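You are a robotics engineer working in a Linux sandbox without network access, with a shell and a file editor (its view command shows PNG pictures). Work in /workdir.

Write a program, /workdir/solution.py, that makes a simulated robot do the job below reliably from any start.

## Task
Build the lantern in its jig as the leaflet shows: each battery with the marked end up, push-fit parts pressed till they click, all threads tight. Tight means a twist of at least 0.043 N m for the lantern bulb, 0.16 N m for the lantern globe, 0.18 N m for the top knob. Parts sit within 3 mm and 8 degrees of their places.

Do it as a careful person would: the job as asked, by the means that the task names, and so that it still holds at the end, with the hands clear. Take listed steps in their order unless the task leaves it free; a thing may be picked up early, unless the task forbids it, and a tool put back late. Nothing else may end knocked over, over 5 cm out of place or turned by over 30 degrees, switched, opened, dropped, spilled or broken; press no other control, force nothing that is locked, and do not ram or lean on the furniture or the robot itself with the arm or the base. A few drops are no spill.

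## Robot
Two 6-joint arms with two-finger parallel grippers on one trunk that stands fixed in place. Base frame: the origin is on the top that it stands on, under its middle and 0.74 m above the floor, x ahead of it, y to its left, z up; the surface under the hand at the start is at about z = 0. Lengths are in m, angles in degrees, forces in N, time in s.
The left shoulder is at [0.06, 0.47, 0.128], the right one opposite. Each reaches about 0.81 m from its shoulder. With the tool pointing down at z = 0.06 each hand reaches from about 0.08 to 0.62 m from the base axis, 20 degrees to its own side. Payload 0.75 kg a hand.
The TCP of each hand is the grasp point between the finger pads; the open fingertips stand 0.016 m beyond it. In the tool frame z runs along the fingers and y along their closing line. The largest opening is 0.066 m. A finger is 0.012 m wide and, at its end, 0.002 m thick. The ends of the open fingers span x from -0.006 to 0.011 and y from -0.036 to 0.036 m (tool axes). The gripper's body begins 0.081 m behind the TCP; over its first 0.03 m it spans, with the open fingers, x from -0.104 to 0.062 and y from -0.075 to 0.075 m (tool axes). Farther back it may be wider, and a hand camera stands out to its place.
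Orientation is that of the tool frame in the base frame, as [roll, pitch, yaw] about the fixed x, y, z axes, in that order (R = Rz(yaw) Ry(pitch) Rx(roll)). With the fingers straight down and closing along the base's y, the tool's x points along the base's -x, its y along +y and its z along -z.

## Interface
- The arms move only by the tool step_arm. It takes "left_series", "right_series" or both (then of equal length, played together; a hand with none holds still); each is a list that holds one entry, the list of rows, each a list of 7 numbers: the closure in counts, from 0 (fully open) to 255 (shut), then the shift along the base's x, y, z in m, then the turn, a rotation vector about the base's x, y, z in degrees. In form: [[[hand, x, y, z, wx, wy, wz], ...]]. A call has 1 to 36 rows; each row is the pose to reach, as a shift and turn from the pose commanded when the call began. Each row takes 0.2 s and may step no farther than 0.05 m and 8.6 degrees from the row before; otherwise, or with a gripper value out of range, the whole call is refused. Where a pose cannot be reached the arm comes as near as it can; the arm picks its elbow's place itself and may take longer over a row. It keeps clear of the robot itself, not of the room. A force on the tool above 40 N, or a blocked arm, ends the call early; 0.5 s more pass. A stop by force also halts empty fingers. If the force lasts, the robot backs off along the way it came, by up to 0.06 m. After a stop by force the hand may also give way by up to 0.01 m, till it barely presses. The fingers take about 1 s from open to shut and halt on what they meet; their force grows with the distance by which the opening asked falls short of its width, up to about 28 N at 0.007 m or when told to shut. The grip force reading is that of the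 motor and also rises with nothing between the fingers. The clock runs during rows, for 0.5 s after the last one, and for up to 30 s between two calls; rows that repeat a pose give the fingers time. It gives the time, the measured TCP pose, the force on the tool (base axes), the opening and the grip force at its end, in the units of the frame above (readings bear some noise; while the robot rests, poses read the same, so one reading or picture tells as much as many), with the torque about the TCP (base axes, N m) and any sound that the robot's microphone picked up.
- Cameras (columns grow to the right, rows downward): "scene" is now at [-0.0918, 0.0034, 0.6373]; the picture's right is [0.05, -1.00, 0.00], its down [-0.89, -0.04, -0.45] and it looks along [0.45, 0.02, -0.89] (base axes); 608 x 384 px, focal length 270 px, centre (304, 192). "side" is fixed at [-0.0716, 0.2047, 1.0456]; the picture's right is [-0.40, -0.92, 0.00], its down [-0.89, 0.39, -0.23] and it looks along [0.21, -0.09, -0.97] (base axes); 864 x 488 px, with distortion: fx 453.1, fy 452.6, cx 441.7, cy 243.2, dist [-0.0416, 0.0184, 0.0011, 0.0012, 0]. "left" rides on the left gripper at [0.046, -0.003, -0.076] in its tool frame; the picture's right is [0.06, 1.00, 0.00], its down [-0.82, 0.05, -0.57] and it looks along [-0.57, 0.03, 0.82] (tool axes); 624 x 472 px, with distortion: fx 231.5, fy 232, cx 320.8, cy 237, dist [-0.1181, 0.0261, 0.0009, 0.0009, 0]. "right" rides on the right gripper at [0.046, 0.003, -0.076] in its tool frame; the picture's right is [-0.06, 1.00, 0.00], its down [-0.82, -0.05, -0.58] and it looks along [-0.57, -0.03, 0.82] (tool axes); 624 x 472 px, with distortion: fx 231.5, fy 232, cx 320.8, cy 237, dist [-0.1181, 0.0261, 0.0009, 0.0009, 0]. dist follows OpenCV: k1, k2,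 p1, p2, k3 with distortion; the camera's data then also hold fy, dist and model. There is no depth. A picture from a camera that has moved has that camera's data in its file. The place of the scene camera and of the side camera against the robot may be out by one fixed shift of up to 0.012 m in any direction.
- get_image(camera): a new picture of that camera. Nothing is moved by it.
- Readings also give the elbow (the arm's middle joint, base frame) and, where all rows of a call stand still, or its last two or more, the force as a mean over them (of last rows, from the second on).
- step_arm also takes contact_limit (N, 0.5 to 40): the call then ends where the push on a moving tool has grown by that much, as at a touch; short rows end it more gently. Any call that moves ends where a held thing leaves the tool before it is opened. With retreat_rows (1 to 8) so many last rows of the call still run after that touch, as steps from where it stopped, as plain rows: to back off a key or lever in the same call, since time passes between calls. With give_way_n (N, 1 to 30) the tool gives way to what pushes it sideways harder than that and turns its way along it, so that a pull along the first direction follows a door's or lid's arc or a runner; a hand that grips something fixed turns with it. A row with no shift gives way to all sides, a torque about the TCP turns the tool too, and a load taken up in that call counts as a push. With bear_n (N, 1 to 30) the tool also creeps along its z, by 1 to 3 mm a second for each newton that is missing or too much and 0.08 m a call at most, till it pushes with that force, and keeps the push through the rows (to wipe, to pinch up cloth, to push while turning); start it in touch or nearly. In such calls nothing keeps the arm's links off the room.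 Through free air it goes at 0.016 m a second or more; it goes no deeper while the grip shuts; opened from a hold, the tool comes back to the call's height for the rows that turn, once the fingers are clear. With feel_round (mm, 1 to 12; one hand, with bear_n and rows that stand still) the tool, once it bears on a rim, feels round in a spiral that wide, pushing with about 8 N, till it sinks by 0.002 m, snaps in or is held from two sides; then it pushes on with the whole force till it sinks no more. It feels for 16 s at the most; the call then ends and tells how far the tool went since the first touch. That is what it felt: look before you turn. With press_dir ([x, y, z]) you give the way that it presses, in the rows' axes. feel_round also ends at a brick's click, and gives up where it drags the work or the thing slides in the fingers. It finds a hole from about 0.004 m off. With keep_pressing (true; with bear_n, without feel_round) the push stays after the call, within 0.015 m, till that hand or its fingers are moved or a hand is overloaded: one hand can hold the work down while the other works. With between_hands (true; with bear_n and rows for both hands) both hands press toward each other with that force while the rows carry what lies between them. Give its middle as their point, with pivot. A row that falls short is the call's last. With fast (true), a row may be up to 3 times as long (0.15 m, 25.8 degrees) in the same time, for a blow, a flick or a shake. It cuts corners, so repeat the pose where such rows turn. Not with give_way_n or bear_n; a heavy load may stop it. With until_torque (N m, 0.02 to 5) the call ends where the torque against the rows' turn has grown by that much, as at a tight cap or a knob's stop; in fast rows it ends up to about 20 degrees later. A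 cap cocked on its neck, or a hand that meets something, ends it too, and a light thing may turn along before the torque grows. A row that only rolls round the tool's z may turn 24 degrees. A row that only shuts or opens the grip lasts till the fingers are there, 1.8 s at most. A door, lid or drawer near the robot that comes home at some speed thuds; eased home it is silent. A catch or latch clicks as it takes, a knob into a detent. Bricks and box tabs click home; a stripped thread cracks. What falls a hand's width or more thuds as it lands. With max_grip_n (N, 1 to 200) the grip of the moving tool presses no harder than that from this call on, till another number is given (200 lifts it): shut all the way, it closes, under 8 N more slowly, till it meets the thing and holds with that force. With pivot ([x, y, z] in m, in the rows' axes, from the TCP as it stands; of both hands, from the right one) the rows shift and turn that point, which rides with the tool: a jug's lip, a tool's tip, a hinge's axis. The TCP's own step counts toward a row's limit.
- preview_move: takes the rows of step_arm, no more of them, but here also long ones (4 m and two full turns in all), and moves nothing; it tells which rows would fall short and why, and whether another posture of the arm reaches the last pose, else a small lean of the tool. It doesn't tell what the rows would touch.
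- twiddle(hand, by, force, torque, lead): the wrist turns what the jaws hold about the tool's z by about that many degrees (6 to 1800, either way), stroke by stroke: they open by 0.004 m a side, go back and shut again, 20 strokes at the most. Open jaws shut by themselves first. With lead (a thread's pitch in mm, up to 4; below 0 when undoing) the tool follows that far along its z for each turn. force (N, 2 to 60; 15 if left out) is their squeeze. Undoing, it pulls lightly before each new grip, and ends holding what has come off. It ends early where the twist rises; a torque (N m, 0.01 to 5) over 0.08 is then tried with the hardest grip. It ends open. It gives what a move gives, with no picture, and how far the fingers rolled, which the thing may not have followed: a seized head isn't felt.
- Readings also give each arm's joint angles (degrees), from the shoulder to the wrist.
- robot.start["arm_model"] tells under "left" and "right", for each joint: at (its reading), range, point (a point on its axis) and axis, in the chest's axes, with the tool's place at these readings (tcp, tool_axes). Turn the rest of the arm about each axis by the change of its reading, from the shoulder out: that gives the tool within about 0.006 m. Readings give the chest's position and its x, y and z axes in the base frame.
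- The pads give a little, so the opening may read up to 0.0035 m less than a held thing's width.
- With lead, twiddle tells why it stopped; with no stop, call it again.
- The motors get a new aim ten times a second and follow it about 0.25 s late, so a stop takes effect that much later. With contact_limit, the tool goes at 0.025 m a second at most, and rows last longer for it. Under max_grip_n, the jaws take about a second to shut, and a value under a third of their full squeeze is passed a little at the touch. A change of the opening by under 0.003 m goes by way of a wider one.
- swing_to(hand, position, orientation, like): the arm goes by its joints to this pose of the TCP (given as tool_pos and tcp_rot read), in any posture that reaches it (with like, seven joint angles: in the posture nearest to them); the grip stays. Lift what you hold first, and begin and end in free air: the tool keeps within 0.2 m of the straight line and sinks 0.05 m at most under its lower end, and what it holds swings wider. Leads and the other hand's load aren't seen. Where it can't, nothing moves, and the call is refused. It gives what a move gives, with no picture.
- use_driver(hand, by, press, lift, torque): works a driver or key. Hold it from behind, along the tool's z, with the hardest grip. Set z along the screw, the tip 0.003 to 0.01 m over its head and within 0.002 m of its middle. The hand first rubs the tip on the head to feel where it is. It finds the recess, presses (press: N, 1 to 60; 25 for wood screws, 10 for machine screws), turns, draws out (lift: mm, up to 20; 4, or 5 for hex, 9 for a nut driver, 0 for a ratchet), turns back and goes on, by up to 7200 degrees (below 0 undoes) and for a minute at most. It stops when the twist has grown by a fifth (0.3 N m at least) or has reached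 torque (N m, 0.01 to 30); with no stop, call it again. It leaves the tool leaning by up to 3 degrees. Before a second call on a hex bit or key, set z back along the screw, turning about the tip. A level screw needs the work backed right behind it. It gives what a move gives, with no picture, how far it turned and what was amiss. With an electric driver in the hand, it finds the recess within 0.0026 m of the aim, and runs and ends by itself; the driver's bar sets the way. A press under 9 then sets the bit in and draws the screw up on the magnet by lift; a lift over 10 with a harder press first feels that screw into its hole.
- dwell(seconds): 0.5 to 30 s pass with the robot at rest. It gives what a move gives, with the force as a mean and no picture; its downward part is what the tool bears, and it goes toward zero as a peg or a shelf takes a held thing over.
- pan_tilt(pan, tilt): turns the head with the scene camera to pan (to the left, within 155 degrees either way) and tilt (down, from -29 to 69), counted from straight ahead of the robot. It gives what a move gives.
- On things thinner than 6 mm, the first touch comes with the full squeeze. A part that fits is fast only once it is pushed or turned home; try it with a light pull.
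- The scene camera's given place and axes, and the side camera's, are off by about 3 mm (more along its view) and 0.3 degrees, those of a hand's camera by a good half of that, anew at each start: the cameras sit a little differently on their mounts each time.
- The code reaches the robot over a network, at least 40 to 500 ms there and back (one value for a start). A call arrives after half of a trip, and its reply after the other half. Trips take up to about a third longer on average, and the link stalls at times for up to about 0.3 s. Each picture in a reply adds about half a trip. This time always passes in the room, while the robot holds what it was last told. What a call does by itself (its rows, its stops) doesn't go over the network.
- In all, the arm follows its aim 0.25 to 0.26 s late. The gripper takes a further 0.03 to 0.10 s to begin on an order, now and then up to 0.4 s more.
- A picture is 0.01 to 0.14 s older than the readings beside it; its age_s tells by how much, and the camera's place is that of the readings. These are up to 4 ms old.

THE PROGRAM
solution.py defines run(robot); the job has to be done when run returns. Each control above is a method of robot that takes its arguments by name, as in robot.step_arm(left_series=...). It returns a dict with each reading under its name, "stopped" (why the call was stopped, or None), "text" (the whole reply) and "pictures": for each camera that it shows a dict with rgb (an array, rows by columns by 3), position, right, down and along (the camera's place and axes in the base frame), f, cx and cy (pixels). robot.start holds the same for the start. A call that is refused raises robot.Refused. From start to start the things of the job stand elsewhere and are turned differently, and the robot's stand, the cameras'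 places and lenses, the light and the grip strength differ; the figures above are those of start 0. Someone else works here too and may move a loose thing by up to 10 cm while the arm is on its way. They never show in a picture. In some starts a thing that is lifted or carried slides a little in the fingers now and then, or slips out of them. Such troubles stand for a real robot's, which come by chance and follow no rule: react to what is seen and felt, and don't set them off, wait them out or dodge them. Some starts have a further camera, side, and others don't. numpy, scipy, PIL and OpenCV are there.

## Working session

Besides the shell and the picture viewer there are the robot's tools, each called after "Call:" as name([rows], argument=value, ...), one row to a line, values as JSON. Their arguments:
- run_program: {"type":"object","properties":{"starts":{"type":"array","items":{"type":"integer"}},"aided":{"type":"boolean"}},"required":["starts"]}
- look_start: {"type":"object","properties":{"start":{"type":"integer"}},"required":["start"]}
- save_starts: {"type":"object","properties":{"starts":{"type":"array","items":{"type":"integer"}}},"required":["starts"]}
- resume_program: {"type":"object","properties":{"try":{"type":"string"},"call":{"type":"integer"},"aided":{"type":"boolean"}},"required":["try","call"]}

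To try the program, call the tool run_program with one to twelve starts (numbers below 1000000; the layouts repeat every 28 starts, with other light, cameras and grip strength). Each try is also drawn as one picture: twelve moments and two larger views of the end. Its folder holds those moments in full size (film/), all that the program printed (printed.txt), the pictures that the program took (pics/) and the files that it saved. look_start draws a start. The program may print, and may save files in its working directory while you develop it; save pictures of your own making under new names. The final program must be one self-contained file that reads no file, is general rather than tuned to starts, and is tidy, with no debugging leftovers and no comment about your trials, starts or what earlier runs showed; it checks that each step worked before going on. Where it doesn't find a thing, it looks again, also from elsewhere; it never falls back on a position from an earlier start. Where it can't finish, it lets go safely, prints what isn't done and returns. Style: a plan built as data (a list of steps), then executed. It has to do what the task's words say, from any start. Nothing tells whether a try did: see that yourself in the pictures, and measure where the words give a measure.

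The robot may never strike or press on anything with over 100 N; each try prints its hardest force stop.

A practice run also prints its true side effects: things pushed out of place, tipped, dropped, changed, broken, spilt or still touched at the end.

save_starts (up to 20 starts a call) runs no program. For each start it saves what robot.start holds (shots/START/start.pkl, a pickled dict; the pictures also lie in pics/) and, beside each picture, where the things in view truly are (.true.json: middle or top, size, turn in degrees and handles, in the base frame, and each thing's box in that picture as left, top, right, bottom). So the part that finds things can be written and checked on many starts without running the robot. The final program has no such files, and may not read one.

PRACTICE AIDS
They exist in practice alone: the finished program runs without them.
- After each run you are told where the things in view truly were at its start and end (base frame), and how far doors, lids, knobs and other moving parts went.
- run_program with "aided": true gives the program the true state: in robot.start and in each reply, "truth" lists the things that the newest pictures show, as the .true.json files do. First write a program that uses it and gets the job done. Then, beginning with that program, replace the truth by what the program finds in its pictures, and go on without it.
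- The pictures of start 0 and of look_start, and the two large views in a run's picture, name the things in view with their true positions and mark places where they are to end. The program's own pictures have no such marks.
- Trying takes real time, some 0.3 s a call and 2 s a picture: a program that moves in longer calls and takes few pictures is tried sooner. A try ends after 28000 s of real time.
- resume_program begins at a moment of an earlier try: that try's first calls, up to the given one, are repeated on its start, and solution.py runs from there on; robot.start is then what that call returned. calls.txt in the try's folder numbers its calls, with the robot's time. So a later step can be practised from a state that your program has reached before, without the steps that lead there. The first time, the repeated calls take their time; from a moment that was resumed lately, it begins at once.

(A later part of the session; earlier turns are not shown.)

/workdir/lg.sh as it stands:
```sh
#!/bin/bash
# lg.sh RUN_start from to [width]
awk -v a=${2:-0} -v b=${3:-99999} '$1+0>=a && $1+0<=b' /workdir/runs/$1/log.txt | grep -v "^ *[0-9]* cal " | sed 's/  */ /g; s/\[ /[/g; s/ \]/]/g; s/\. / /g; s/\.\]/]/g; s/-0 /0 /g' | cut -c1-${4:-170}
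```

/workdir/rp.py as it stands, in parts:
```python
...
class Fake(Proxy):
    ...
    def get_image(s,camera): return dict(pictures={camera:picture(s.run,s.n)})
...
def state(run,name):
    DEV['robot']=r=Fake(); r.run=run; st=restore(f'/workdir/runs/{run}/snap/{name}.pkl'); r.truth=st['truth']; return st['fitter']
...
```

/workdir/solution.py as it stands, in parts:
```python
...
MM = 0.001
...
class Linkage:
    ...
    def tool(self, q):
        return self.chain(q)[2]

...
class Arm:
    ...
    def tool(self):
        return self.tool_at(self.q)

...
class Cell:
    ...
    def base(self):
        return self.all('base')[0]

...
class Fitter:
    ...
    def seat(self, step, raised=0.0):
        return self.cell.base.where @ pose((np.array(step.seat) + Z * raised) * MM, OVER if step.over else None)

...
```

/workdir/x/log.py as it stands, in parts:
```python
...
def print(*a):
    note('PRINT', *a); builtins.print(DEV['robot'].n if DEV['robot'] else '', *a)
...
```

Call:
run_program(starts=[52,31,34,35,36,37,38,39,41], aided=true)

```text
start 52: the program ran to its end; ended at 1579 s after 869 calls; force stops 0; side effects: none; picture: runs/045_start52/film.png
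truly, at the start (base frame, m): large battery middle [0.114, 0.148, 0.031], turned 129.0 degrees; large battery middle [0.136, 0.213, 0.031], turned -172.0 degrees; large battery middle [0.493, 0.176, 0.031], turned 40.0 degrees; large battery middle [0.334, 0.289, 0.031], turned 76.0 degrees; contact disc middle [0.222, 0.367, 0.008], turned 112.0 degrees; reflector cone middle [0.25, -0.02, 0.014], turned -90.0 degrees; diffuser tube middle [0.35, -0.103, 0.024], turned 120.0 degrees; globe gasket middle [0.14, 0.0, 0.004], turned 68.0 degrees; lantern hood middle [0.516, 0.446, 0.009], turned 23.0 degrees; sealing washer middle [0.347, -0.193, 0.004], turned 141.0 degrees; battery cover middle [0.433, 0.289, 0.045], turned -84.0 degrees; switch button middle [0.303, -0.104, 0.008], turned -71.0 degrees; lantern bulb middle [0.236, 0.095, 0.019], turned 60.0 degrees; lantern globe middle [0.447, 0.052, 0.062], turned 89.0 degrees; guard bar middle [0.428, -0.061, 0.058], turned -89.0 degrees; guard bar middle [0.429, -0.106, 0.058], turned -89.0 degrees
truly, at the end (base frame, m): large battery middle [0.367, 0.091, 0.041], turned 154.0 degrees; large battery middle [0.321, 0.138, 0.041], turned -147.0 degrees; large battery middle [0.321, 0.091, 0.041], turned -167.0 degrees; large battery middle [0.367, 0.138, 0.041], turned -166.0 degrees; contact disc middle [0.345, 0.115, 0.079], turned 31.0 degrees; reflector cone middle [0.344, 0.115, 0.107], turned -60.0 degrees; diffuser tube middle [0.344, 0.115, 0.144], turned 135.0 degrees; globe gasket middle [0.345, 0.115, 0.097], turned 96.0 degrees; lantern hood middle [0.345, 0.115, 0.198], turned -90.0 degrees; sealing washer middle [0.345, 0.115, 0.211], turned 148.0 degrees; battery cover middle [0.345,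 0.115, 0.084], turned -90.0 degrees; switch button middle [0.302, 0.114, 0.101], turned -37.0 degrees; lantern bulb middle [0.345, 0.115, 0.135], turned -92.0 degrees; lantern globe middle [0.345, 0.115, 0.163], turned 84.0 degrees; guard bar middle [0.302, 0.071, 0.145], turned -89.0 degrees; guard bar middle [0.302, 0.157, 0.145], turned -75.0 degrees
869 steps done 20 clock 1579 real 2557 cpu 210

start 31: the program ran to its end; ended at 1444 s after 1084 calls; force stops 0; side effects: none; picture: runs/045_start31/film.png
truly, at the start (base frame, m): large battery middle [0.21, 0.232, 0.031], turned -51.0 degrees; large battery middle [0.182, 0.416, 0.031], turned -66.0 degrees; large battery middle [0.405, 0.185, 0.031], turned 161.0 degrees; large battery middle [0.18, 0.297, 0.031], turned -101.0 degrees; contact disc middle [0.1, 0.121, 0.008], turned 175.0 degrees; reflector cone middle [0.42, 0.106, 0.014], turned -31.0 degrees; diffuser tube middle [0.283, -0.305, 0.024], turned -80.0 degrees; globe gasket middle [0.264, -0.065, 0.004], turned 55.0 degrees; lantern hood middle [0.493, 0.43, 0.009], turned -31.0 degrees; sealing washer middle [0.1, 0.023, 0.004], turned -91.0 degrees; battery cover middle [0.304, 0.339, 0.045], turned -91.0 degrees; switch button middle [0.327, -0.249, 0.008], turned -11.0 degrees; lantern bulb middle [0.455, 0.027, 0.019], turned -134.0 degrees; lantern globe middle [0.157, -0.125, 0.062], turned -90.0 degrees; guard bar middle [0.376, -0.063, 0.058], turned -91.0 degrees; guard bar middle [0.376, -0.108, 0.058], turned -91.0 degrees
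truly, at the end (base frame, m): large battery middle [0.318, 0.092, 0.041], turned -56.0 degrees; large battery middle [0.271, 0.092, 0.041], turned -13.0 degrees; large battery middle [0.273, 0.138, 0.041], turned 147.0 degrees; large battery middle [0.318, 0.138, 0.041], turned 11.0 degrees; contact disc middle [0.295, 0.115, 0.079], turned 134.0 degrees; reflector cone middle [0.295, 0.115, 0.107], turned -92.0 degrees; diffuser tube middle [0.296, 0.115, 0.144], turned 88.0 degrees; globe gasket middle [0.295, 0.115, 0.097], turned -141.0 degrees; lantern hood middle [0.296, 0.114, 0.198], turned -90.0 degrees; sealing washer middle [0.296, 0.114, 0.211], turned -160.0 degrees; battery cover middle [0.295, 0.115, 0.084], turned -89.0 degrees; switch button middle [0.252, 0.114, 0.101], turned 41.0 degrees; lantern bulb middle [0.295, 0.115, 0.135], turned 29.0 degrees; lantern globe middle [0.295, 0.115, 0.163], turned -74.0 degrees; guard bar middle [0.252, 0.157, 0.145], turned -90.0 degrees; guard bar middle [0.338, 0.158, 0.145], turned -75.0 degrees
915 knob: the fingers closed to 0 mm on the knob
928 knob: the fingers closed to 0 mm on the knob
936 knob: the fingers closed to 0 mm on the knob
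949 knob: the fingers closed to 1 mm on the knob
959 knob: the fingers closed to 0 mm on the knob
973 knob: the fingers closed to 0 mm on the knob
986 knob: the fingers closed to 0 mm on the knob
998 knob: the fingers closed to 3 mm on the knob
1003 knob: the fingers closed to 0 mm on the knob
1016 knob: the fingers closed to 0 mm on the knob
1025 knob: the fingers closed to 0 mm on the knob
1036 knob: the fingers closed to 0 mm on the knob
1049 knob: the fingers closed to 0 mm on the knob
1057 knob: the fingers closed to 0 mm on the knob
1069 knob: the fingers closed to 0 mm on the knob
1082 knob: the fingers closed to 0 mm on the knob
1083 Stopped: the knob could not be fitted
1084 steps done 18 clock 1444 real 2964 cpu 208

start 34: the program ran to its end; ended at 1538 s after 886 calls; force stops 0; side effects: none; picture: runs/045_start34/film.png
truly, at the start (base frame, m): large battery middle [0.085, 0.062, 0.031], turned 26.0 degrees; large battery middle [0.141, 0.259, 0.031], turned -45.0 degrees; large battery middle [0.269, 0.269, 0.031], turned -133.0 degrees; large battery middle [0.193, 0.359, 0.031], turned 177.0 degrees; contact disc middle [0.326, 0.416, 0.008], turned -55.0 degrees; reflector cone middle [0.272, -0.045, 0.014], turned -76.0 degrees; diffuser tube middle [0.403, -0.033, 0.024], turned -7.0 degrees; globe gasket middle [0.164, 0.166, 0.004], turned 133.0 degrees; lantern hood middle [0.475, 0.42, 0.009], turned -7.0 degrees; sealing washer middle [0.336, -0.263, 0.004], turned -112.0 degrees; battery cover middle [0.406, 0.249, 0.045], turned -93.0 degrees; switch button middle [0.19, -0.043, 0.008], turned 98.0 degrees; lantern bulb middle [0.076, 0.116, 0.019], turned -126.0 degrees; lantern globe middle [0.415,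 -0.225, 0.062], turned 81.0 degrees; guard bar middle [0.341, -0.06, 0.058], turned -89.0 degrees; guard bar middle [0.342, -0.105, 0.058], turned -89.0 degrees
truly, at the end (base frame, m): large battery middle [0.318, 0.139, 0.041], turned -5.0 degrees; large battery middle [0.271, 0.092, 0.041], turned 169.0 degrees; large battery middle [0.317, 0.092, 0.041], turned -152.0 degrees; large battery middle [0.271, 0.138, 0.041], turned 169.0 degrees; contact disc middle [0.295, 0.115, 0.079], turned -150.0 degrees; reflector cone middle [0.294, 0.116, 0.107], turned 1.0 degrees; diffuser tube middle [0.294, 0.116, 0.144], turned 11.0 degrees; globe gasket middle [0.294, 0.116, 0.097], turned -90.0 degrees; lantern hood middle [0.295, 0.115, 0.198], turned -90.0 degrees; sealing washer middle [0.294, 0.115, 0.211], turned -27.0 degrees; battery cover middle [0.295, 0.115, 0.084], turned -90.0 degrees; switch button middle [0.252, 0.116, 0.101], turned 173.0 degrees; lantern bulb middle [0.295, 0.115, 0.135], turned 42.0 degrees; lantern globe middle [0.295, 0.115, 0.163], turned 151.0 degrees; guard bar middle [0.252, 0.073, 0.145], turned -105.0 degrees; guard bar middle [0.252, 0.159, 0.145], turned -91.0 degrees
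886 steps done 20 clock 1538 real 2551 cpu 229

start 35: the program ran to its end; ended at 1410 s after 840 calls; force stops 0; side effects: none; picture: runs/045_start35/film.png
truly, at the start (base frame, m): large battery middle [0.158, 0.212, 0.031], turned 52.0 degrees; large battery middle [0.082, 0.225, 0.031], turned 173.0 degrees; large battery middle [0.441, 0.07, 0.031], turned 19.0 degrees; large battery middle [0.26, 0.246, 0.031], turned -125.0 degrees; contact disc middle [0.165, 0.322, 0.008], turned 91.0 degrees; reflector cone middle [0.202, -0.031, 0.014], turned 53.0 degrees; diffuser tube middle [0.319, -0.204, 0.024], turned 179.0 degrees; globe gasket middle [0.305, -0.027, 0.004], turned 111.0 degrees; lantern hood middle [0.442, 0.425, 0.009], turned 172.0 degrees; sealing washer middle [0.261, -0.181, 0.004], turned 122.0 degrees; battery cover middle [0.451, 0.254, 0.045], turned -88.0 degrees; switch button middle [0.218, 0.15, 0.008], turned -36.0 degrees; lantern bulb middle [0.315, -0.298, 0.019], turned -179.0 degrees; lantern globe middle [0.392, -0.272, 0.062], turned -95.0 degrees; guard bar middle [0.389, -0.044, 0.058], turned -85.0 degrees; guard bar middle [0.394, -0.089, 0.058], turned -85.0 degrees
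truly, at the end (base frame, m): large battery middle [0.368, 0.138, 0.041], turned -74.0 degrees; large battery middle [0.321, 0.138, 0.041], turned -145.0 degrees; large battery middle [0.322, 0.091, 0.041], turned 101.0 degrees; large battery middle [0.368, 0.092, 0.041], turned -124.0 degrees; contact disc middle [0.345, 0.115, 0.079], turned 42.0 degrees; reflector cone middle [0.344, 0.115, 0.107], turned 76.0 degrees; diffuser tube middle [0.345, 0.115, 0.144], turned -150.0 degrees; globe gasket middle [0.344, 0.115, 0.097], turned -117.0 degrees; lantern hood middle [0.344, 0.114, 0.198], turned 90.0 degrees; sealing washer middle [0.344, 0.114, 0.211], turned 150.0 degrees; battery cover middle [0.345, 0.115, 0.084], turned -90.0 degrees; switch button middle [0.302, 0.114, 0.101], turned 154.0 degrees; lantern bulb middle [0.345, 0.115, 0.135], turned 139.0 degrees; lantern globe middle [0.345, 0.115, 0.163], turned -2.0 degrees; guard bar middle [0.388, 0.072, 0.145], turned -75.0 degrees; guard bar middle [0.301, 0.157, 0.145], turned -75.0 degrees
840 steps done 20 clock 1410 real 2512 cpu 249

start 36: the program ran to its end; ended at 1326 s after 866 calls; force stops 0; side effects: none; picture: runs/045_start36/film.png
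truly, at the start (base frame, m): large battery middle [0.165, 0.111, 0.031], turned 71.0 degrees; large battery middle [0.219, 0.252, 0.031], turned 52.0 degrees; large battery middle [0.3, 0.266, 0.031], turned -24.0 degrees; large battery middle [0.334, 0.391, 0.031], turned 118.0 degrees; contact disc middle [0.054, 0.298, 0.008], turned 148.0 degrees; reflector cone middle [0.206, 0.015, 0.014], turned 174.0 degrees; diffuser tube middle [0.492, 0.011, 0.024], turned 19.0 degrees; globe gasket middle [0.138, -0.082, 0.004], turned -178.0 degrees; lantern hood middle [0.507, 0.412, 0.009], turned 167.0 degrees; sealing washer middle [0.226, -0.101, 0.004], turned 132.0 degrees; battery cover middle [0.451, 0.266, 0.045], turned -86.0 degrees; switch button middle [0.321, -0.19, 0.008], turned -7.0 degrees; lantern bulb middle [0.486, 0.069, 0.019], turned 32.0 degrees; lantern globe middle [0.311, -0.073, 0.062], turned -126.0 degrees; guard bar middle [0.415, -0.06, 0.058], turned -90.0 degrees; guard bar middle [0.415, -0.105, 0.058], turned -90.0 degrees
truly, at the end (base frame, m): large battery middle [0.322, 0.138, 0.041], turned 99.0 degrees; large battery middle [0.369, 0.138, 0.041], turned -119.0 degrees; large battery middle [0.368, 0.092, 0.041], turned -27.0 degrees; large battery middle [0.322, 0.093, 0.041], turned 133.0 degrees; contact disc middle [0.345, 0.115, 0.079], turned 135.0 degrees; reflector cone middle [0.345, 0.116, 0.107], turned -145.0 degrees; diffuser tube middle [0.345, 0.115, 0.144], turned 49.0 degrees; globe gasket middle [0.346, 0.116, 0.097], turned -136.0 degrees; lantern hood middle [0.345, 0.115, 0.198], turned 90.0 degrees; sealing washer middle [0.345, 0.115, 0.211], turned 150.0 degrees; battery cover middle [0.345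, 0.115, 0.084], turned -90.0 degrees; switch button middle [0.302, 0.115, 0.101], turned 13.0 degrees; lantern bulb middle [0.345, 0.115, 0.135], turned -104.0 degrees; lantern globe middle [0.345, 0.115, 0.163], turned -72.0 degrees; guard bar middle [0.302, 0.072, 0.145], turned -91.0 degrees; guard bar middle [0.302, 0.158, 0.145], turned -91.0 degrees
866 steps done 20 clock 1326 real 2340 cpu 217

start 37: the program ran to its end; ended at 1596 s after 1028 calls; force stops 0; side effects: none; picture: runs/045_start37/film.png
truly, at the start (base frame, m): large battery middle [0.207, -0.042, 0.031], turned 129.0 degrees; large battery middle [0.044, 0.286, 0.031], turned 122.0 degrees; large battery middle [0.306, 0.318, 0.031], turned 147.0 degrees; large battery middle [0.585, 0.452, 0.031], turned -121.0 degrees; contact disc middle [0.212, 0.392, 0.008], turned 16.0 degrees; reflector cone middle [0.127, 0.264, 0.014], turned -131.0 degrees; diffuser tube middle [0.243, 0.07, 0.024], turned -80.0 degrees; globe gasket middle [0.513, -0.219, 0.004], turned -154.0 degrees; lantern hood middle [0.422, 0.418, 0.009], turned -25.0 degrees; sealing washer middle [0.461, 0.031, 0.004], turned 174.0 degrees; battery cover middle [0.443, 0.267, 0.045], turned -85.0 degrees; switch button middle [0.231, -0.123, 0.008], turned 60.0 degrees; lantern bulb middle [0.513, -0.294, 0.019], turned 42.0 degrees; lantern globe middle [0.146, -0.123, 0.062], turned -132.0 degrees; guard bar middle [0.403, -0.036, 0.058], turned -90.0 degrees; guard bar middle [0.403, -0.081, 0.058], turned -90.0 degrees
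truly, at the end (base frame, m): large battery middle [0.322, 0.092, 0.041], turned 117.0 degrees; large battery middle [0.369, 0.092, 0.041], turned 163.0 degrees; large battery middle [0.369, 0.138, 0.041], turned -34.0 degrees; large battery middle [0.323, 0.138, 0.041], turned -179.0 degrees; contact disc middle [0.345, 0.116, 0.079], turned -59.0 degrees; reflector cone middle [0.346, 0.115, 0.107], turned -113.0 degrees; diffuser tube middle [0.346, 0.115, 0.144], turned -111.0 degrees; globe gasket middle [0.346, 0.115, 0.097], turned -79.0 degrees; lantern hood middle [0.346, 0.115, 0.198], turned -91.0 degrees; sealing washer middle [0.346, 0.116, 0.211], turned -133.0 degrees; battery cover middle [0.345, 0.115, 0.084], turned -90.0 degrees; switch button middle [0.302, 0.115, 0.101], turned 166.0 degrees; lantern bulb middle [0.345, 0.115, 0.135], turned -149.0 degrees; lantern globe middle [0.345, 0.115, 0.163], turned -123.0 degrees; guard bar middle [0.388, 0.072, 0.145], turned 165.0 degrees; guard bar middle [0.302, 0.158, 0.145], turned -90.0 degrees
705 hood: the left hand lost its hold
1028 steps done 20 clock 1596 real 2718 cpu 221

start 38: the program ran to its end; ended at 1665 s after 868 calls; force stops 0; side effects: none; picture: runs/045_start38/film.png
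truly, at the start (base frame, m): large battery middle [0.321, 0.249, 0.031], turned -130.0 degrees; large battery middle [0.08, 0.31, 0.031], turned 37.0 degrees; large battery middle [0.471, 0.179, 0.031], turned -118.0 degrees; large battery middle [0.232, 0.468, 0.031], turned 172.0 degrees; contact disc middle [0.258, 0.371, 0.008], turned 55.0 degrees; reflector cone middle [0.165, 0.185, 0.014], turned -29.0 degrees; diffuser tube middle [0.121, 0.048, 0.024], turned -140.0 degrees; globe gasket middle [0.234, -0.192, 0.004], turned 22.0 degrees; lantern hood middle [0.464, 0.416, 0.009], turned -99.0 degrees; sealing washer middle [0.538, -0.238, 0.004], turned -8.0 degrees; battery cover middle [0.44, 0.28, 0.045], turned -90.0 degrees; switch button middle [0.457, 0.076, 0.008], turned 175.0 degrees; lantern bulb middle [0.329, -0.237, 0.019], turned -56.0 degrees; lantern globe middle [0.228, 0.078, 0.062], turned -86.0 degrees; guard bar middle [0.396, -0.049, 0.058], turned -83.0 degrees; guard bar middle [0.402, -0.094, 0.058], turned -83.0 degrees
truly, at the end (base frame, m): large battery middle [0.321, 0.138, 0.041], turned -135.0 degrees; large battery middle [0.367, 0.139, 0.041], turned -78.0 degrees; large battery middle [0.321, 0.093, 0.041], turned -159.0 degrees; large battery middle [0.368, 0.092, 0.041], turned 130.0 degrees; contact disc middle [0.344, 0.116, 0.079], turned -34.0 degrees; reflector cone middle [0.345, 0.116, 0.107], turned 43.0 degrees; diffuser tube middle [0.344, 0.116, 0.144], turned -113.0 degrees; globe gasket middle [0.344, 0.116, 0.097], turned 52.0 degrees; lantern hood middle [0.344, 0.115, 0.198], turned 90.0 degrees; sealing washer middle [0.344, 0.115, 0.211], turned 80.0 degrees; battery cover middle [0.345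, 0.116, 0.084], turned -90.0 degrees; switch button middle [0.302, 0.115, 0.101], turned -70.0 degrees; lantern bulb middle [0.345, 0.116, 0.135], turned -99.0 degrees; lantern globe middle [0.345, 0.116, 0.163], turned -52.0 degrees; guard bar middle [0.301, 0.158, 0.145], turned -58.0 degrees; guard bar middle [0.388, 0.073, 0.145], turned -135.0 degrees
868 steps done 20 clock 1665 real 2542 cpu 220

start 39: the program ran to its end; ended at 1491 s after 889 calls; force stops 0; side effects: none; picture: runs/045_start39/film.png
truly, at the start (base frame, m): large battery middle [0.171, 0.258, 0.031], turned -104.0 degrees; large battery middle [0.213, 0.336, 0.031], turned 47.0 degrees; large battery middle [0.484, 0.08, 0.031], turned -4.0 degrees; large battery middle [0.178, 0.531, 0.031], turned 73.0 degrees; contact disc middle [0.328, 0.445, 0.008], turned -102.0 degrees; reflector cone middle [0.24, 0.195, 0.014], turned -115.0 degrees; diffuser tube middle [0.292, 0.035, 0.024], turned 85.0 degrees; globe gasket middle [0.534, -0.168, 0.004], turned -33.0 degrees; lantern hood middle [0.564, 0.479, 0.009], turned 49.0 degrees; sealing washer middle [0.243, -0.082, 0.004], turned -69.0 degrees; battery cover middle [0.424, 0.303, 0.045], turned -95.0 degrees; switch button middle [0.268, 0.281, 0.008], turned -175.0 degrees; lantern bulb middle [0.168, -0.099, 0.019], turned -139.0 degrees; lantern globe middle [0.181, 0.076, 0.062], turned -136.0 degrees; guard bar middle [0.394, 0.016, 0.058], turned -79.0 degrees; guard bar middle [0.403, -0.029, 0.058], turned -79.0 degrees
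truly, at the end (base frame, m): large battery middle [0.322, 0.188, 0.041], turned -81.0 degrees; large battery middle [0.368, 0.142, 0.041], turned 48.0 degrees; large battery middle [0.321, 0.142, 0.041], turned 34.0 degrees; large battery middle [0.367, 0.188, 0.041], turned -21.0 degrees; contact disc middle [0.345, 0.165, 0.079], turned 157.0 degrees; reflector cone middle [0.344, 0.166, 0.107], turned -126.0 degrees; diffuser tube middle [0.345, 0.166, 0.144], turned 96.0 degrees; globe gasket middle [0.345, 0.165, 0.097], turned 39.0 degrees; lantern hood middle [0.345, 0.165, 0.198], turned -90.0 degrees; sealing washer middle [0.345, 0.166, 0.211], turned -27.0 degrees; battery cover middle [0.345, 0.165, 0.084], turned -90.0 degrees; switch button middle [0.302, 0.165, 0.101], turned -141.0 degrees; lantern bulb middle [0.345, 0.165, 0.135], turned 73.0 degrees; lantern globe middle [0.345, 0.165, 0.163], turned -104.0 degrees; guard bar middle [0.302, 0.208, 0.145], turned -75.0 degrees; guard bar middle [0.302, 0.122, 0.145], turned -75.0 degrees
889 steps done 20 clock 1491 real 2552 cpu 239

start 41: the program ran to its end; ended at 1721 s after 1068 calls; force stops 1, the hardest at 40 N; side effects: none; picture: runs/045_start41/film.png
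truly, at the start (base frame, m): large battery middle [0.216, 0.096, 0.031], turned -177.0 degrees; large battery middle [0.223, 0.287, 0.031], turned -114.0 degrees; large battery middle [0.305, 0.245, 0.031], turned 117.0 degrees; large battery middle [0.219, 0.399, 0.031], turned -44.0 degrees; contact disc middle [0.306, 0.414, 0.008], turned -81.0 degrees; reflector cone middle [0.432, -0.173, 0.014], turned 34.0 degrees; diffuser tube middle [0.5, -0.165, 0.024], turned 32.0 degrees; globe gasket middle [0.224, -0.175, 0.004], turned 69.0 degrees; lantern hood middle [0.437, 0.438, 0.009], turned 179.0 degrees; sealing washer middle [0.242, -0.077, 0.004], turned -143.0 degrees; battery cover middle [0.423, 0.282, 0.045], turned 0.0 degrees; switch button middle [0.18, -0.021, 0.008], turned -151.0 degrees; lantern bulb middle [0.403, -0.239, 0.019], turned 105.0 degrees; lantern globe middle [0.277, -0.261, 0.062], turned 179.0 degrees; guard bar middle [0.318, -0.048, 0.058], turned -95.0 degrees; guard bar middle [0.315, -0.093, 0.058], turned -95.0 degrees
truly, at the end (base frame, m): large battery middle [0.368, 0.146, 0.05], turned 157.0 degrees; large battery middle [0.322, 0.146, 0.05], turned -115.0 degrees; large battery middle [0.368, 0.1, 0.044], turned 108.0 degrees; large battery middle [0.322, 0.1, 0.044], turned -141.0 degrees; contact disc middle [0.345, 0.119, 0.085], turned -174.0 degrees; reflector cone middle [0.346, 0.116, 0.113], turned 91.0 degrees; diffuser tube middle [0.345, 0.111, 0.15], turned -104.0 degrees; globe gasket middle [0.352, 0.113, 0.114], turned 87.0 degrees; lantern hood middle [0.437, 0.438, 0.009], turned 179.0 degrees; sealing washer middle [0.242, -0.077, 0.004], turned -143.0 degrees; battery cover middle [0.345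, 0.118, 0.09], turned -90.0 degrees; switch button middle [0.302, 0.116, 0.107], turned -77.0 degrees; lantern bulb middle [0.345, 0.112, 0.14], turned -149.0 degrees; lantern globe middle [0.277, -0.261, 0.062], turned 179.0 degrees; guard bar middle [0.317, -0.048, 0.058], turned -94.0 degrees; guard bar middle [0.314, -0.093, 0.058], turned -94.0 degrees
149 battery: the left hand lost its hold
604 gasket: the gasket cannot be set down as it lies in the hand
675 gasket: the gasket cannot be set down as it lies in the hand
776 gasket: the gasket meets something on its way down
879 gasket: the gasket meets something on its way down
906 gasket: the gasket does not lie in the hand as it should
915 gasket: the right hand meets something
947 gasket: the left arm was stopped in row 4 (left hand): the force on the tool passed its limit at 40 N (the readings are from after the stop); the commanded pose is now the measured one
951 gasket: the gasket does not lie in the hand as it should
1044 Stopped: the lantern has left its place in the jig
1046 gasket: the left hand lost its hold
1068 steps done 10 clock 1721 real 2913 cpu 248
```

```bash
cd /workdir; n=$(grep "STEP 18" runs/045_start31/log.txt | awk '{print $1}'); ./lg.sh 045_start31 $n 950 230
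```

```text
 777 base [0.2 0.3 -0][0 0 -0] a0.80/172 seen [0.7 -0.1 -0.3]
 777 confirm True [-0.2 0 -0.3][0.7 1.2 0] a0.95/37
 777 == STEP 18 knob clock 1088 real 1904 cpu 192
 777 LEG knob right hold 0 lean 0 cost 2.0 [298 -148 -0] t0 y56 -> [140 0 0] t0 y90 cpu 10
 779 sighted knob True [-2.5 -0.5 0.2][0 0 -0] a0.76/50
 789 hold [1 0.6 0.1] [0 0.5 -0] a0.94/34 w 28.9
 791 hold [1 0.6 0.1] [-0.1 0.4 -0] a0.85/35 w 28.9
 793 aligned [0.3 0.3 2.5] F [-1.9 -4.6 -1.3]
 795 lower True [-1.1 0.9 0.9] lags 1.0:10N 3.4:16N 
 798 sighted knob True [-0.1 1.6 0.4][0 0 -0] a0.87/50
 798 LEG knob left hold 0 lean 0 cost 1.0 [140 2 0] t0 y-75 -> SEAT cpu 1
 801 sighted knob True [1.2 -1.2 -0.2][-0.1 0 0] a0.98/54
 809 hold [-1.1 0.4 1.2] [0.1 0.5 0.1] a1.00/34 w 28.6
 813 hold [-1.1 0.4 1.2] [0.1 0.4 0.1] a0.88/34 w 28.6
 813 base [-0.2 -0.2 -0][0 0 0.3] a0.78/218 seen [0.3 0.6 -0.2]
 814 aligned [0.2 -0.1 14] F [5 -7.7 5]
 817 lower True [-0.8 -0.6 7.4] lags 1.1:3N 1.1:4N 2.4:5N 
 899 >> stopped in row 4 (left hand): the held thing left the tool; the commanded pose is now the measured one
 907 >> heard: pop, pop
 913 screw 2363.15229266162 True idle 0.040 163:-0.01 110:-0.00 110:0.04 109:0.01 110:-0.03 110:-0.01 109:-0.01 110:-0.05 110:-0.01 109:0.01 110:0.01 110:0.01 109:0.01 110:0.01 110:-0.00 109:-0.02 110:-0.02 110:-0.01 109:0.02 110:
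 915 PRINT knob: the fingers closed to 0 mm on the knob
 928 PRINT knob: the fingers closed to 0 mm on the knob
 936 PRINT knob: the fingers closed to 0 mm on the knob
 949 PRINT knob: the fingers closed to 1 mm on the knob
```

```bash
cd /workdir; n=$(grep "STEP 10" runs/045_start41/log.txt | awk '{print $1}'); ./lg.sh 045_start41 $n 800 170 | grep -v "sighted\|aligned" | head -70
```

```text
 534 base [0 0.1 -0][0 0 -0.1] a0.85/182 seen [-0.2 -0.7 -0.6]
 534 confirm True [-1.2 -1.3 0.5][-0.7 0.4 0] a0.80/95
 534 == STEP 10 gasket clock 946 real 1567 cpu 188
 534 LEG gasket left hold 2 lean 30 cost 2.5 [221 -174 0] t0 y-72 -> SEAT cpu 1
 546 hold [-0.7 0 -0.8] [-0.3 -0.4 -0.3] a0.97/88 w 58.5
 548 hold [-0.7 0 -0.7] [-0.2 -0.5 -0.3] a0.98/87 w 58.5
 553 hold [-0.6 0 -1.3] [-0.1 -0.2 -0.9] a0.93/67 w 58.5
 553 base [0 -0.1 0][0 0 0.2] a0.79/444 seen [-0.4 0.5 0.3]
 561 lower False [1.7 -1.4 8.1] lags 2.0:6N 3.1:6N 4.2:7N 4.9:9N 6.4:13N 
 563 hold [-0.2 -0.2 -1.1] [-0.7 0.6 1.4] a0.32/55 a0.27/55 a0.21/52 a0.08/53 a0.30/57 a0.51/64 w 58.5
 563 base [-1.7 2 0.1][-0.1 -0.1 -0] a0.71/400 seen [0.7 -0.3 3.1]
 567 lower False [0.8 -1.1 16.2] lags 4.6:1N 6.3:3N 
 569 hold [-1.2 0.1 -0.1] [1.5 11 -1] SLID a0.34/66 a0.34/70 a0.23/71 a0.19/75 a0.63/63 a0.29/67 w 58.5
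 569 base [1 -1 0][0 0 0.1] a0.79/432 seen [0.4 -0.4 0.3]
 581 lower False [0.8 -1.1 6.1] lags 2.3:4N 3.7:4N 4.9:5N 4.5:4N 5.0:4N 6.0:5N 
 583 hold [-1.7 0.1 0.3] [1.3 13.1 -0.3] a0.54/62 a0.29/64 a0.25/61 a0.27/60 w 58.5
 583 base [0.2 -0.2 0][0 0 0] a0.73/379 seen [0.3 -0.3 0.3]
 590 lower False [1.1 -1.1 9.2] lags 1.5:4N 4.3:7N 4.6:7N 6.0:8N 
 592 hold [-0.9 0 0.6] [2.2 11 -3.4] a0.28/64 a0.38/64 a0.29/54 a0.17/56 a0.31/63 a0.41/66 w 58.3
 592 base [0.2 -0.2 -0][0 0 0] a0.72/364 seen [0.4 -0.4 0.2]
 602 lower False [-0.6 -2 8.4] lags 3.5:6N 2.2:8N 2.3:8N 6.3:10N 
 604 hold [-2.3 -0.1 1.5] [1 23.1 -0.9] SLID a0.26/56 a0.31/53 a0.18/49 a0.22/46 a0.85/46 a0.42/54 w 58.0
 604 base [0.2 1.1 0][-0.1 0 -0.1] a0.71/375 seen [-0.4 -0.9 1.1]
 604 PRINT gasket: the gasket cannot be set down as it lies in the hand
 608 LAID DOWN
 610 FIND ['gasket'] [151 6.9 146.1]
 612 look_at [151 8 0] left
 615 look_at [139 -61 0] right
 615 best gasket [149 29 0] t0 y-1 0.97 cpu 0
 615 LEG gasket left hold 0 lean 0 cost 2.2 [149 29 0] t0 y-76 -> SEAT cpu 1
 625 hold [-0.5 0 -1.4] [0.3 -0.3 -0] a0.99/94 w 58.3
 627 hold [-0.3 0 -1.7] [0.4 0.2 -0] a0.98/93 w 58.3
 630 hold [-0.3 0 -1.7] [0.3 0 -0] a0.88/67 w 58.3
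 630 base [0.2 -0.6 -0][0 0 0.1] a0.79/460 seen [-0.1 -1.6 -0.1]
 640 lower False [0.2 -0.7 4.5] lags 0.9:6N 3.2:10N 0.8:9N 3.5:17N 5.6:19N 7.6:20N 
 642 hold [-0.6 0 -1.4] [0.9 3.9 0] a0.62/63 a0.42/67 a0.30/59 a0.36/54 w 58.1
 642 base [0.3 -0.4 0][0 0 1] a0.16/450 seen [0 0 0]
 646 lower False [1.4 -2.5 12.2] lags 1.1:3N 10.2:19N 
 648 hold [-0.6 0 -1.9] [1 6.2 0] SLID a0.44/70 a0.44/71 a0.36/55 a0.35/56 a0.75/66 a0.72/66 w 58.1
 648 base [-0.2 -0.2 0.1][0 0 -0] a0.28/420 seen [0 0 0]
 653 lower False [2.2 -2.6 13.3] lags 0.5:6N 5.6:16N 8.1:17N 
 655 hold [-0.7 0.1 -1.6] [1.1 7.7 -0] a0.74/66 a0.73/66 a0.32/54 a0.39/54 w 58.1
 655 base [-0.1 -0.1 0.1][0 0 -0] a0.24/410 seen [0 0 0]
 661 lower False [1.2 -1.7 12.8] lags 0.9:12N 5.5:18N 8.0:18N 
 663 hold [-0.8 0.1 -1.9] [1.3 9 -0.1] a0.60/65 a0.62/66 a0.30/71 a0.29/57 w 58.1
 663 base [0.6 -0.5 -0][0 0 0.6] a0.16/431 seen [0 0 0]
 673 lower False [-0.2 -4.2 9.7] lags 1.1:4N 5.1:17N 4.5:12N 6.6:16N 
 675 hold [-1.1 0.1 -1.9] [1.5 10.6 -0.2] a0.89/67 w 58.1
 675 base [-0.1 -0.2 -0][0 0 -0.2] a0.31/413 seen [0 0 0]
 675 PRINT gasket: the gasket cannot be set down as it lies in the hand
 679 LAID DOWN
 681 FIND ['gasket'] [151.4 5.7 208.4]
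 683 look_at [151 5 0] left
 686 look_at [139 -64 0] right
 686 best gasket [146 12 -0] t0 y0 0.96 cpu 0
 686 LEG gasket left hold 1 lean 15 cost 2.3 [146 12 -0] t0 y-75 -> SEAT cpu 1
 698 hold [-1.3 -0.1 0.1] [0.2 -0.4 -0.2] a1.00/92 w 58.3
 700 hold [-1.3 -0.1 0] [0.1 -0.3 -0] a0.99/92 w 58.3
 706 hold [-1 0 -0.1] [0.3 -0.3 -0.5] a0.80/70 a0.77/70 a0.25/71 a0.12/65 w 58.3
 706 base [0.1 -0.5 -0][0 0 -0.2] a0.30/444 seen [0 0 0]
 711 lower False [0.7 0.8 7.1] lags -0.2:4N 0.7:6N 5.2:16N 7.6:19N 
 713 hold [-1.6 0 -1.2] [0.3 6.3 -0.3] a0.74/68 a0.27/68 a0.25/62 a0.14/66 w 58.3
 713 base [-0.3 -0.5 0][0 0 -0.3] a0.28/420 seen [0 0 0]
 717 lower False [0.8 0.1 9] lags 2.4:4N 1.8:-1N 7.0:15N 
 719 hold [-1.6 0 -1.1] [0.3 10.7 -0.2] SLID a0.36/68 a0.36/68 a0.27/63 a0.22/64 a0.80/67 a0.84/67 w 58.3
 719 base [0 -0.3 -0][0 0 -0.3] a0.25/419 seen [0 0 0]
 724 lower False [0.7 0.1 12] lags 2.7:5N 4.1:4N 5.8:6N 7.6:6N 
 726 hold [-1.8 0 -0.9] [0.3 12.9 -0.4] a0.87/68 w 58.3
 726 base [-0.1 0 0][0 0 0.1] a0.27/444 seen [0 0 0]
 736 lower False [-0.5 -0.7 9.5] lags 1.7:3N 1.9:1N 2.0:6N 7.5:14N 
```

```bash
cd /workdir; grep "screw" runs/045_start31/log.txt | tail -1 | cut -c200-600; cat > t41.py <<'E'
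import sys,re
run=sys.argv[1]; a,b=int(sys.argv[2]),int(sys.argv[3])
for l in open(f'/workdir/runs/{run}/calls.txt'):
    w=l.split()
    if w and w[0].rstrip(':.').isdigit() and a<=int(w[0].rstrip(':.'))<=b: print(l.strip()[:int(sys.argv[4]) if len(sys.argv)>4 else 200])
E
python3 t41.py 045_start31 892 916 220; ls runs/045_start31 runs/045_start31/film
```

```text
10:-0.02 110:-0.01 109:0.02 110:-0.01
892 1258.6 s step_arm
893 1262.5 s step_arm
894 1263.5 s step_arm
895 1264.3 s step_arm
896 1265.6 s step_arm
897 1266.4 s step_arm
898 1268.5 s step_arm
899 1269.7 s step_arm
900 1271.1 s step_arm
901 1272.3 s step_arm
902 1273.3 s step_arm
903 1274.3 s step_arm
904 1275.0 s step_arm
905 1275.8 s step_arm
906 1276.6 s step_arm
907 1278.6 s step_arm
908 1279.6 s step_arm
909 1280.6 s step_arm
910 1281.6 s step_arm
911 1282.6 s step_arm
912 1283.5 s step_arm
913 1284.3 s step_arm
914 1285.6 s step_arm
915 1286.4 s step_arm
916 1287.2 s step_arm
runs/045_start31:
calls.txt
film
film.png
log.txt
pics
printed.txt
snap
solution.py

runs/045_start31/film:
00_0s.png
01_39s.png
02_87s.png
03_155s.png
04_232s.png
05_338s.png
06_482s.png
07_662s.png
08_911s.png
09_1064s.png
10_1249s.png
11_1444s.png
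```

View /workdir/runs/045_start31/film.png

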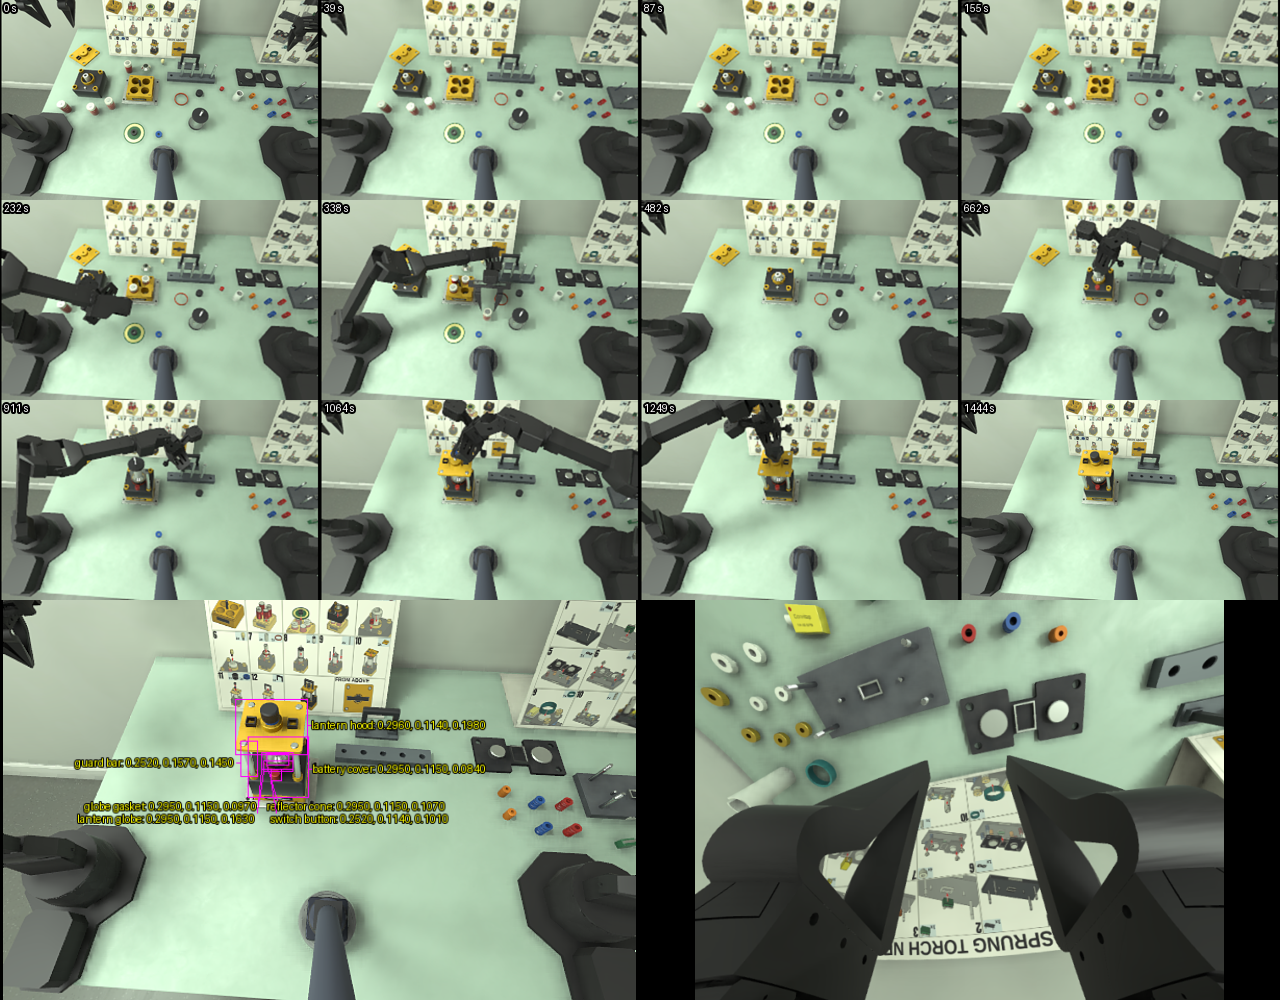

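```bash
cd /workdir; cat > /tmp/peek.py <<'E'
def run(robot):
    s = robot.start
    for k in ('left_tool_pos','left_tcp_rot','left_joint angles','left_grip_width','left_ft_force','left_moment'): print(k, s[k])
    print(s['text'][-300:])
    for c in ('left','scene'):
        r = robot.get_image(camera=c)
    print([ (t['name'],t['centre']) for t in (r['truth']['things'] if isinstance(r['truth'],dict) else r['truth']) if t['name'] in ('top knob','lantern hood')])
E
cp /tmp/peek.py solution.py; python3 - <<'E'
from rp import *
F=state('045_start31','end'); s=F.screwing; a=s.arm
print(a.name, s.seat[:3,3]/MM, s.turned, np.degrees(a.q), a.tool[:3,3]/MM, np.degrees(a.error[:7]), F.cell.base.where[:3,3]/MM, np.degrees(a.command-a.q))
E
```

```text
left [300.1 110.9 215.2] 2363.15229266162 [ 57.3  14.7  70.4  -4.5  96.7 164.2] [300.8 114.4 232.1] [-1.2 -0.1 -0.6  4.2 -0.5 -0.6  0. ] [300.5 111.6   0.4] [ 0.  0. -0.  0.  0.  0.]
```

Call:
resume_program(try="045_start31", call=913, aided=true)

```text
start 31: the program ran to its end; ended at 1285 s after 2 calls; force stops 0; side effects: lt tub was pushed out of place; lt hood is still touched; lt knob is still touched; picture: runs/046_start31/film.png
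truly, at the start (base frame, m): large battery middle [0.21, 0.232, 0.031], turned -51.0 degrees; large battery middle [0.182, 0.416, 0.031], turned -66.0 degrees; large battery middle [0.405, 0.185, 0.031], turned 161.0 degrees; large battery middle [0.18, 0.297, 0.031], turned -101.0 degrees; contact disc middle [0.1, 0.121, 0.008], turned 175.0 degrees; reflector cone middle [0.42, 0.106, 0.014], turned -31.0 degrees; diffuser tube middle [0.283, -0.305, 0.024], turned -80.0 degrees; globe gasket middle [0.264, -0.065, 0.004], turned 55.0 degrees; lantern hood middle [0.493, 0.43, 0.009], turned -31.0 degrees; sealing washer middle [0.1, 0.023, 0.004], turned -91.0 degrees; battery cover middle [0.304, 0.339, 0.045], turned -91.0 degrees; switch button middle [0.327, -0.249, 0.008], turned -11.0 degrees; lantern bulb middle [0.455, 0.027, 0.019], turned -134.0 degrees; lantern globe middle [0.157, -0.125, 0.062], turned -90.0 degrees; guard bar middle [0.376, -0.063, 0.058], turned -91.0 degrees; guard bar middle [0.376, -0.108, 0.058], turned -91.0 degrees
truly, at the end (base frame, m): large battery middle [0.327, 0.098, 0.059], turned -55.0 degrees; large battery middle [0.282, 0.098, 0.068], turned -15.0 degrees; large battery middle [0.28, 0.144, 0.06], turned 145.0 degrees; large battery middle [0.326, 0.143, 0.051], turned 11.0 degrees; contact disc middle [0.311, 0.127, 0.096], turned 135.0 degrees; reflector cone middle [0.316, 0.132, 0.123], turned -89.0 degrees; diffuser tube middle [0.323, 0.138, 0.159], turned 92.0 degrees; globe gasket middle [0.314, 0.13, 0.114], turned -141.0 degrees; lantern hood middle [0.334, 0.146, 0.212], turned -87.0 degrees; sealing washer middle [0.336, 0.148, 0.224], turned -159.0 degrees; battery cover middle [0.311,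 0.128, 0.101], turned -88.0 degrees; switch button middle [0.272, 0.13, 0.126], turned 42.0 degrees; lantern bulb middle [0.321, 0.136, 0.15], turned 29.0 degrees; lantern globe middle [0.327, 0.141, 0.178], turned -71.0 degrees; guard bar middle [0.279, 0.18, 0.162], turned -88.0 degrees; guard bar middle [0.364, 0.181, 0.145], turned -74.0 degrees
left_tool_pos [0.305, 0.1183, 0.2305]
left_tcp_rot [-176.5, 2.8, -74.7]
left_joint angles [57.1, 15.0, 0.0, 69.8, -4.2, 96.7, 161.8]
left_grip_width 0.0454
left_ft_force [-2.8, -1.1, -3.1]
left_moment [-0.13, -0.04, -0.09]
.0
right_joint angles: [-8.3, -12.2, 0.0, 95.3, -0.8, 95.1, 3.0]
right_elbow: [0.0549, -0.4688, 0.4338]
left joints allow a turn about the tool's z of: [330.0, -10.0]
chest position: [0.0001, -0.0001, 0.1279]
chest axes: [[1.0, 0.0, 0.0], [0.0, 1.0, 0.0], [0.0, 0.0, 1.0]]
head pan, tilt: [3.4, 62.3]
[('lantern hood', [0.334, 0.146, 0.212])]
```

```bash
cd /workdir; ls runs/046_start31/pics runs/046_start31/film; python3 - <<'E'
import cv2,glob,numpy as np
fs=sorted(glob.glob('/workdir/runs/046_start31/pics/*.png'))
ims=[cv2.imread(f) for f in fs if 'left' in f or 'scene' in f][-2:]
a=ims[0]; b=cv2.resize(ims[1][0:260,130:400],None,fx=472/260,fy=472/260)
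cv2.imwrite('/workdir/v/a.png',np.hstack([a,b[:472]]))
E
```

```text
runs/046_start31/film:
00_0s.png
01_47s.png
02_95s.png
03_121s.png
04_204s.png
05_320s.png
06_453s.png
07_628s.png
08_865s.png
09_1010s.png
10_1186s.png
11_1285s.png

runs/046_start31/pics:
968_left.json
968_left.png
969_scene.json
969_scene.png
```

View /workdir/v/a.png

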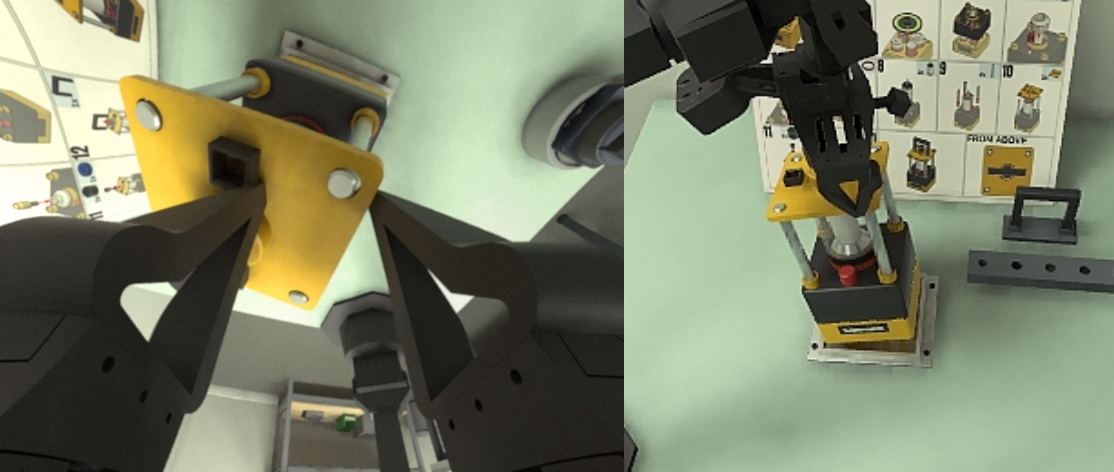

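```bash
cd /workdir
cat > t42.py <<'E'
import glob,re,collections
D=collections.defaultdict(list)
for f in sorted(glob.glob('runs/04[15]_start*/log.txt')):
    kind=None; first=True; slip=0
    for l in open(f):
        w=l.split()
        if len(w)>4 and w[2]=='STEP': kind=w[4]; first=True; slip=0
        if 'left the tool' in l: slip=1
        if len(w)>3 and w[1]=='screw':
            tw=[x.split(':')[1] for x in w[6:]]
            if first: D[kind].append('%s %.0f%s %s'%(f[6:-8].replace('_start','_'),float(w[2]),'S'*slip,tw[-1] if tw else ''))
            else: D[kind][-1]+=' /%s%d:%s'%('S'*slip,len(tw),max(tw,key=float) if tw else '')
            first=False; slip=0
for k,v in D.items(): print(k,'; '.join(v))
E
python3 t42.py
```

```text
bulb 41_1 934 0.11 /2:0.13; 41_22 935 0.18 /1:0.13; 41_23 939 0.27 /1:0.32; 41_25 935 0.20 /1:0.18; 41_26 939 0.10 /1:0.15; 41_27 933 0.29 /1:0.36; 41_3 933 0.13 /3:0.12; 41_4 942 0.12 /1:0.13; 45_31 934 0.13 /1:0.14; 45_34 937 0.20 /1:0.26; 45_35 942 0.22 /1:0.23; 45_36 942 0.15 /1:0.15; 45_37 933 0.20 /1:0.18; 45_38 942 0.22 /1:0.28; 45_39 940 0.10 /2:0.16; 45_41 940 0.28 /1:0.27; 45_52 939 0.21 /1:0.22
globe 41_1 384 0.07 /26:0.08 /2:0.16 /2:0.28; 41_22 715 0.17 /1:0.27; 41_23 719 0.29 /1:0.30; 41_25 605 0.06 /16:0.07 /1:0.19 /1:0.76; 41_26 719 0.22 /1:0.29; 41_27 713 0.12 /3:0.33; 41_3 713 0.24 /2:0.27; 41_4 722 0.29 /1:0.29; 45_31 823 0.23 /1:0.62; 45_34 770 0.18 /1:0.66; 45_35 722 0.22 /1:0.30; 45_36 723 0.33 /1:0.32; 45_37 713 0.16 /3:0.29; 45_38 722 0.23 /2:0.30; 45_39 770 0.24 /1:0.48; 45_52 719 0.15 /2:0.29
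knob 41_1 1814 0.06 /8:0.04 /2:0.06 /8:0.04 /S2:0.05 /2:0.32; 41_22 2365S 0.00 /5:0.30; 41_23 2369S 0.02 /1:0.30; 41_25 2365S -0.01 /1:0.27; 41_26 2369S -0.01 /2:0.34; 41_27 2253 0.06 /1:0.29; 41_3 2253 0.18 /S7:0.19 /1:0.06 /S14:0.24 /1:0.18 /1:0.29; 41_4 2152 0.07 /6:0.32; 45_31 2363S -0.01; 45_34 2367S 0.02 /1:0.45; 45_35 2371S 0.04 /2:0.30; 45_36 2373S 0.00 /2:0.33; 45_37 2252 0.06 /2:0.36; 45_38 2262 0.13 /2:0.32; 45_39 2260 0.26 /1:0.28; 45_52 2369S -0.02 /4:0.28
```

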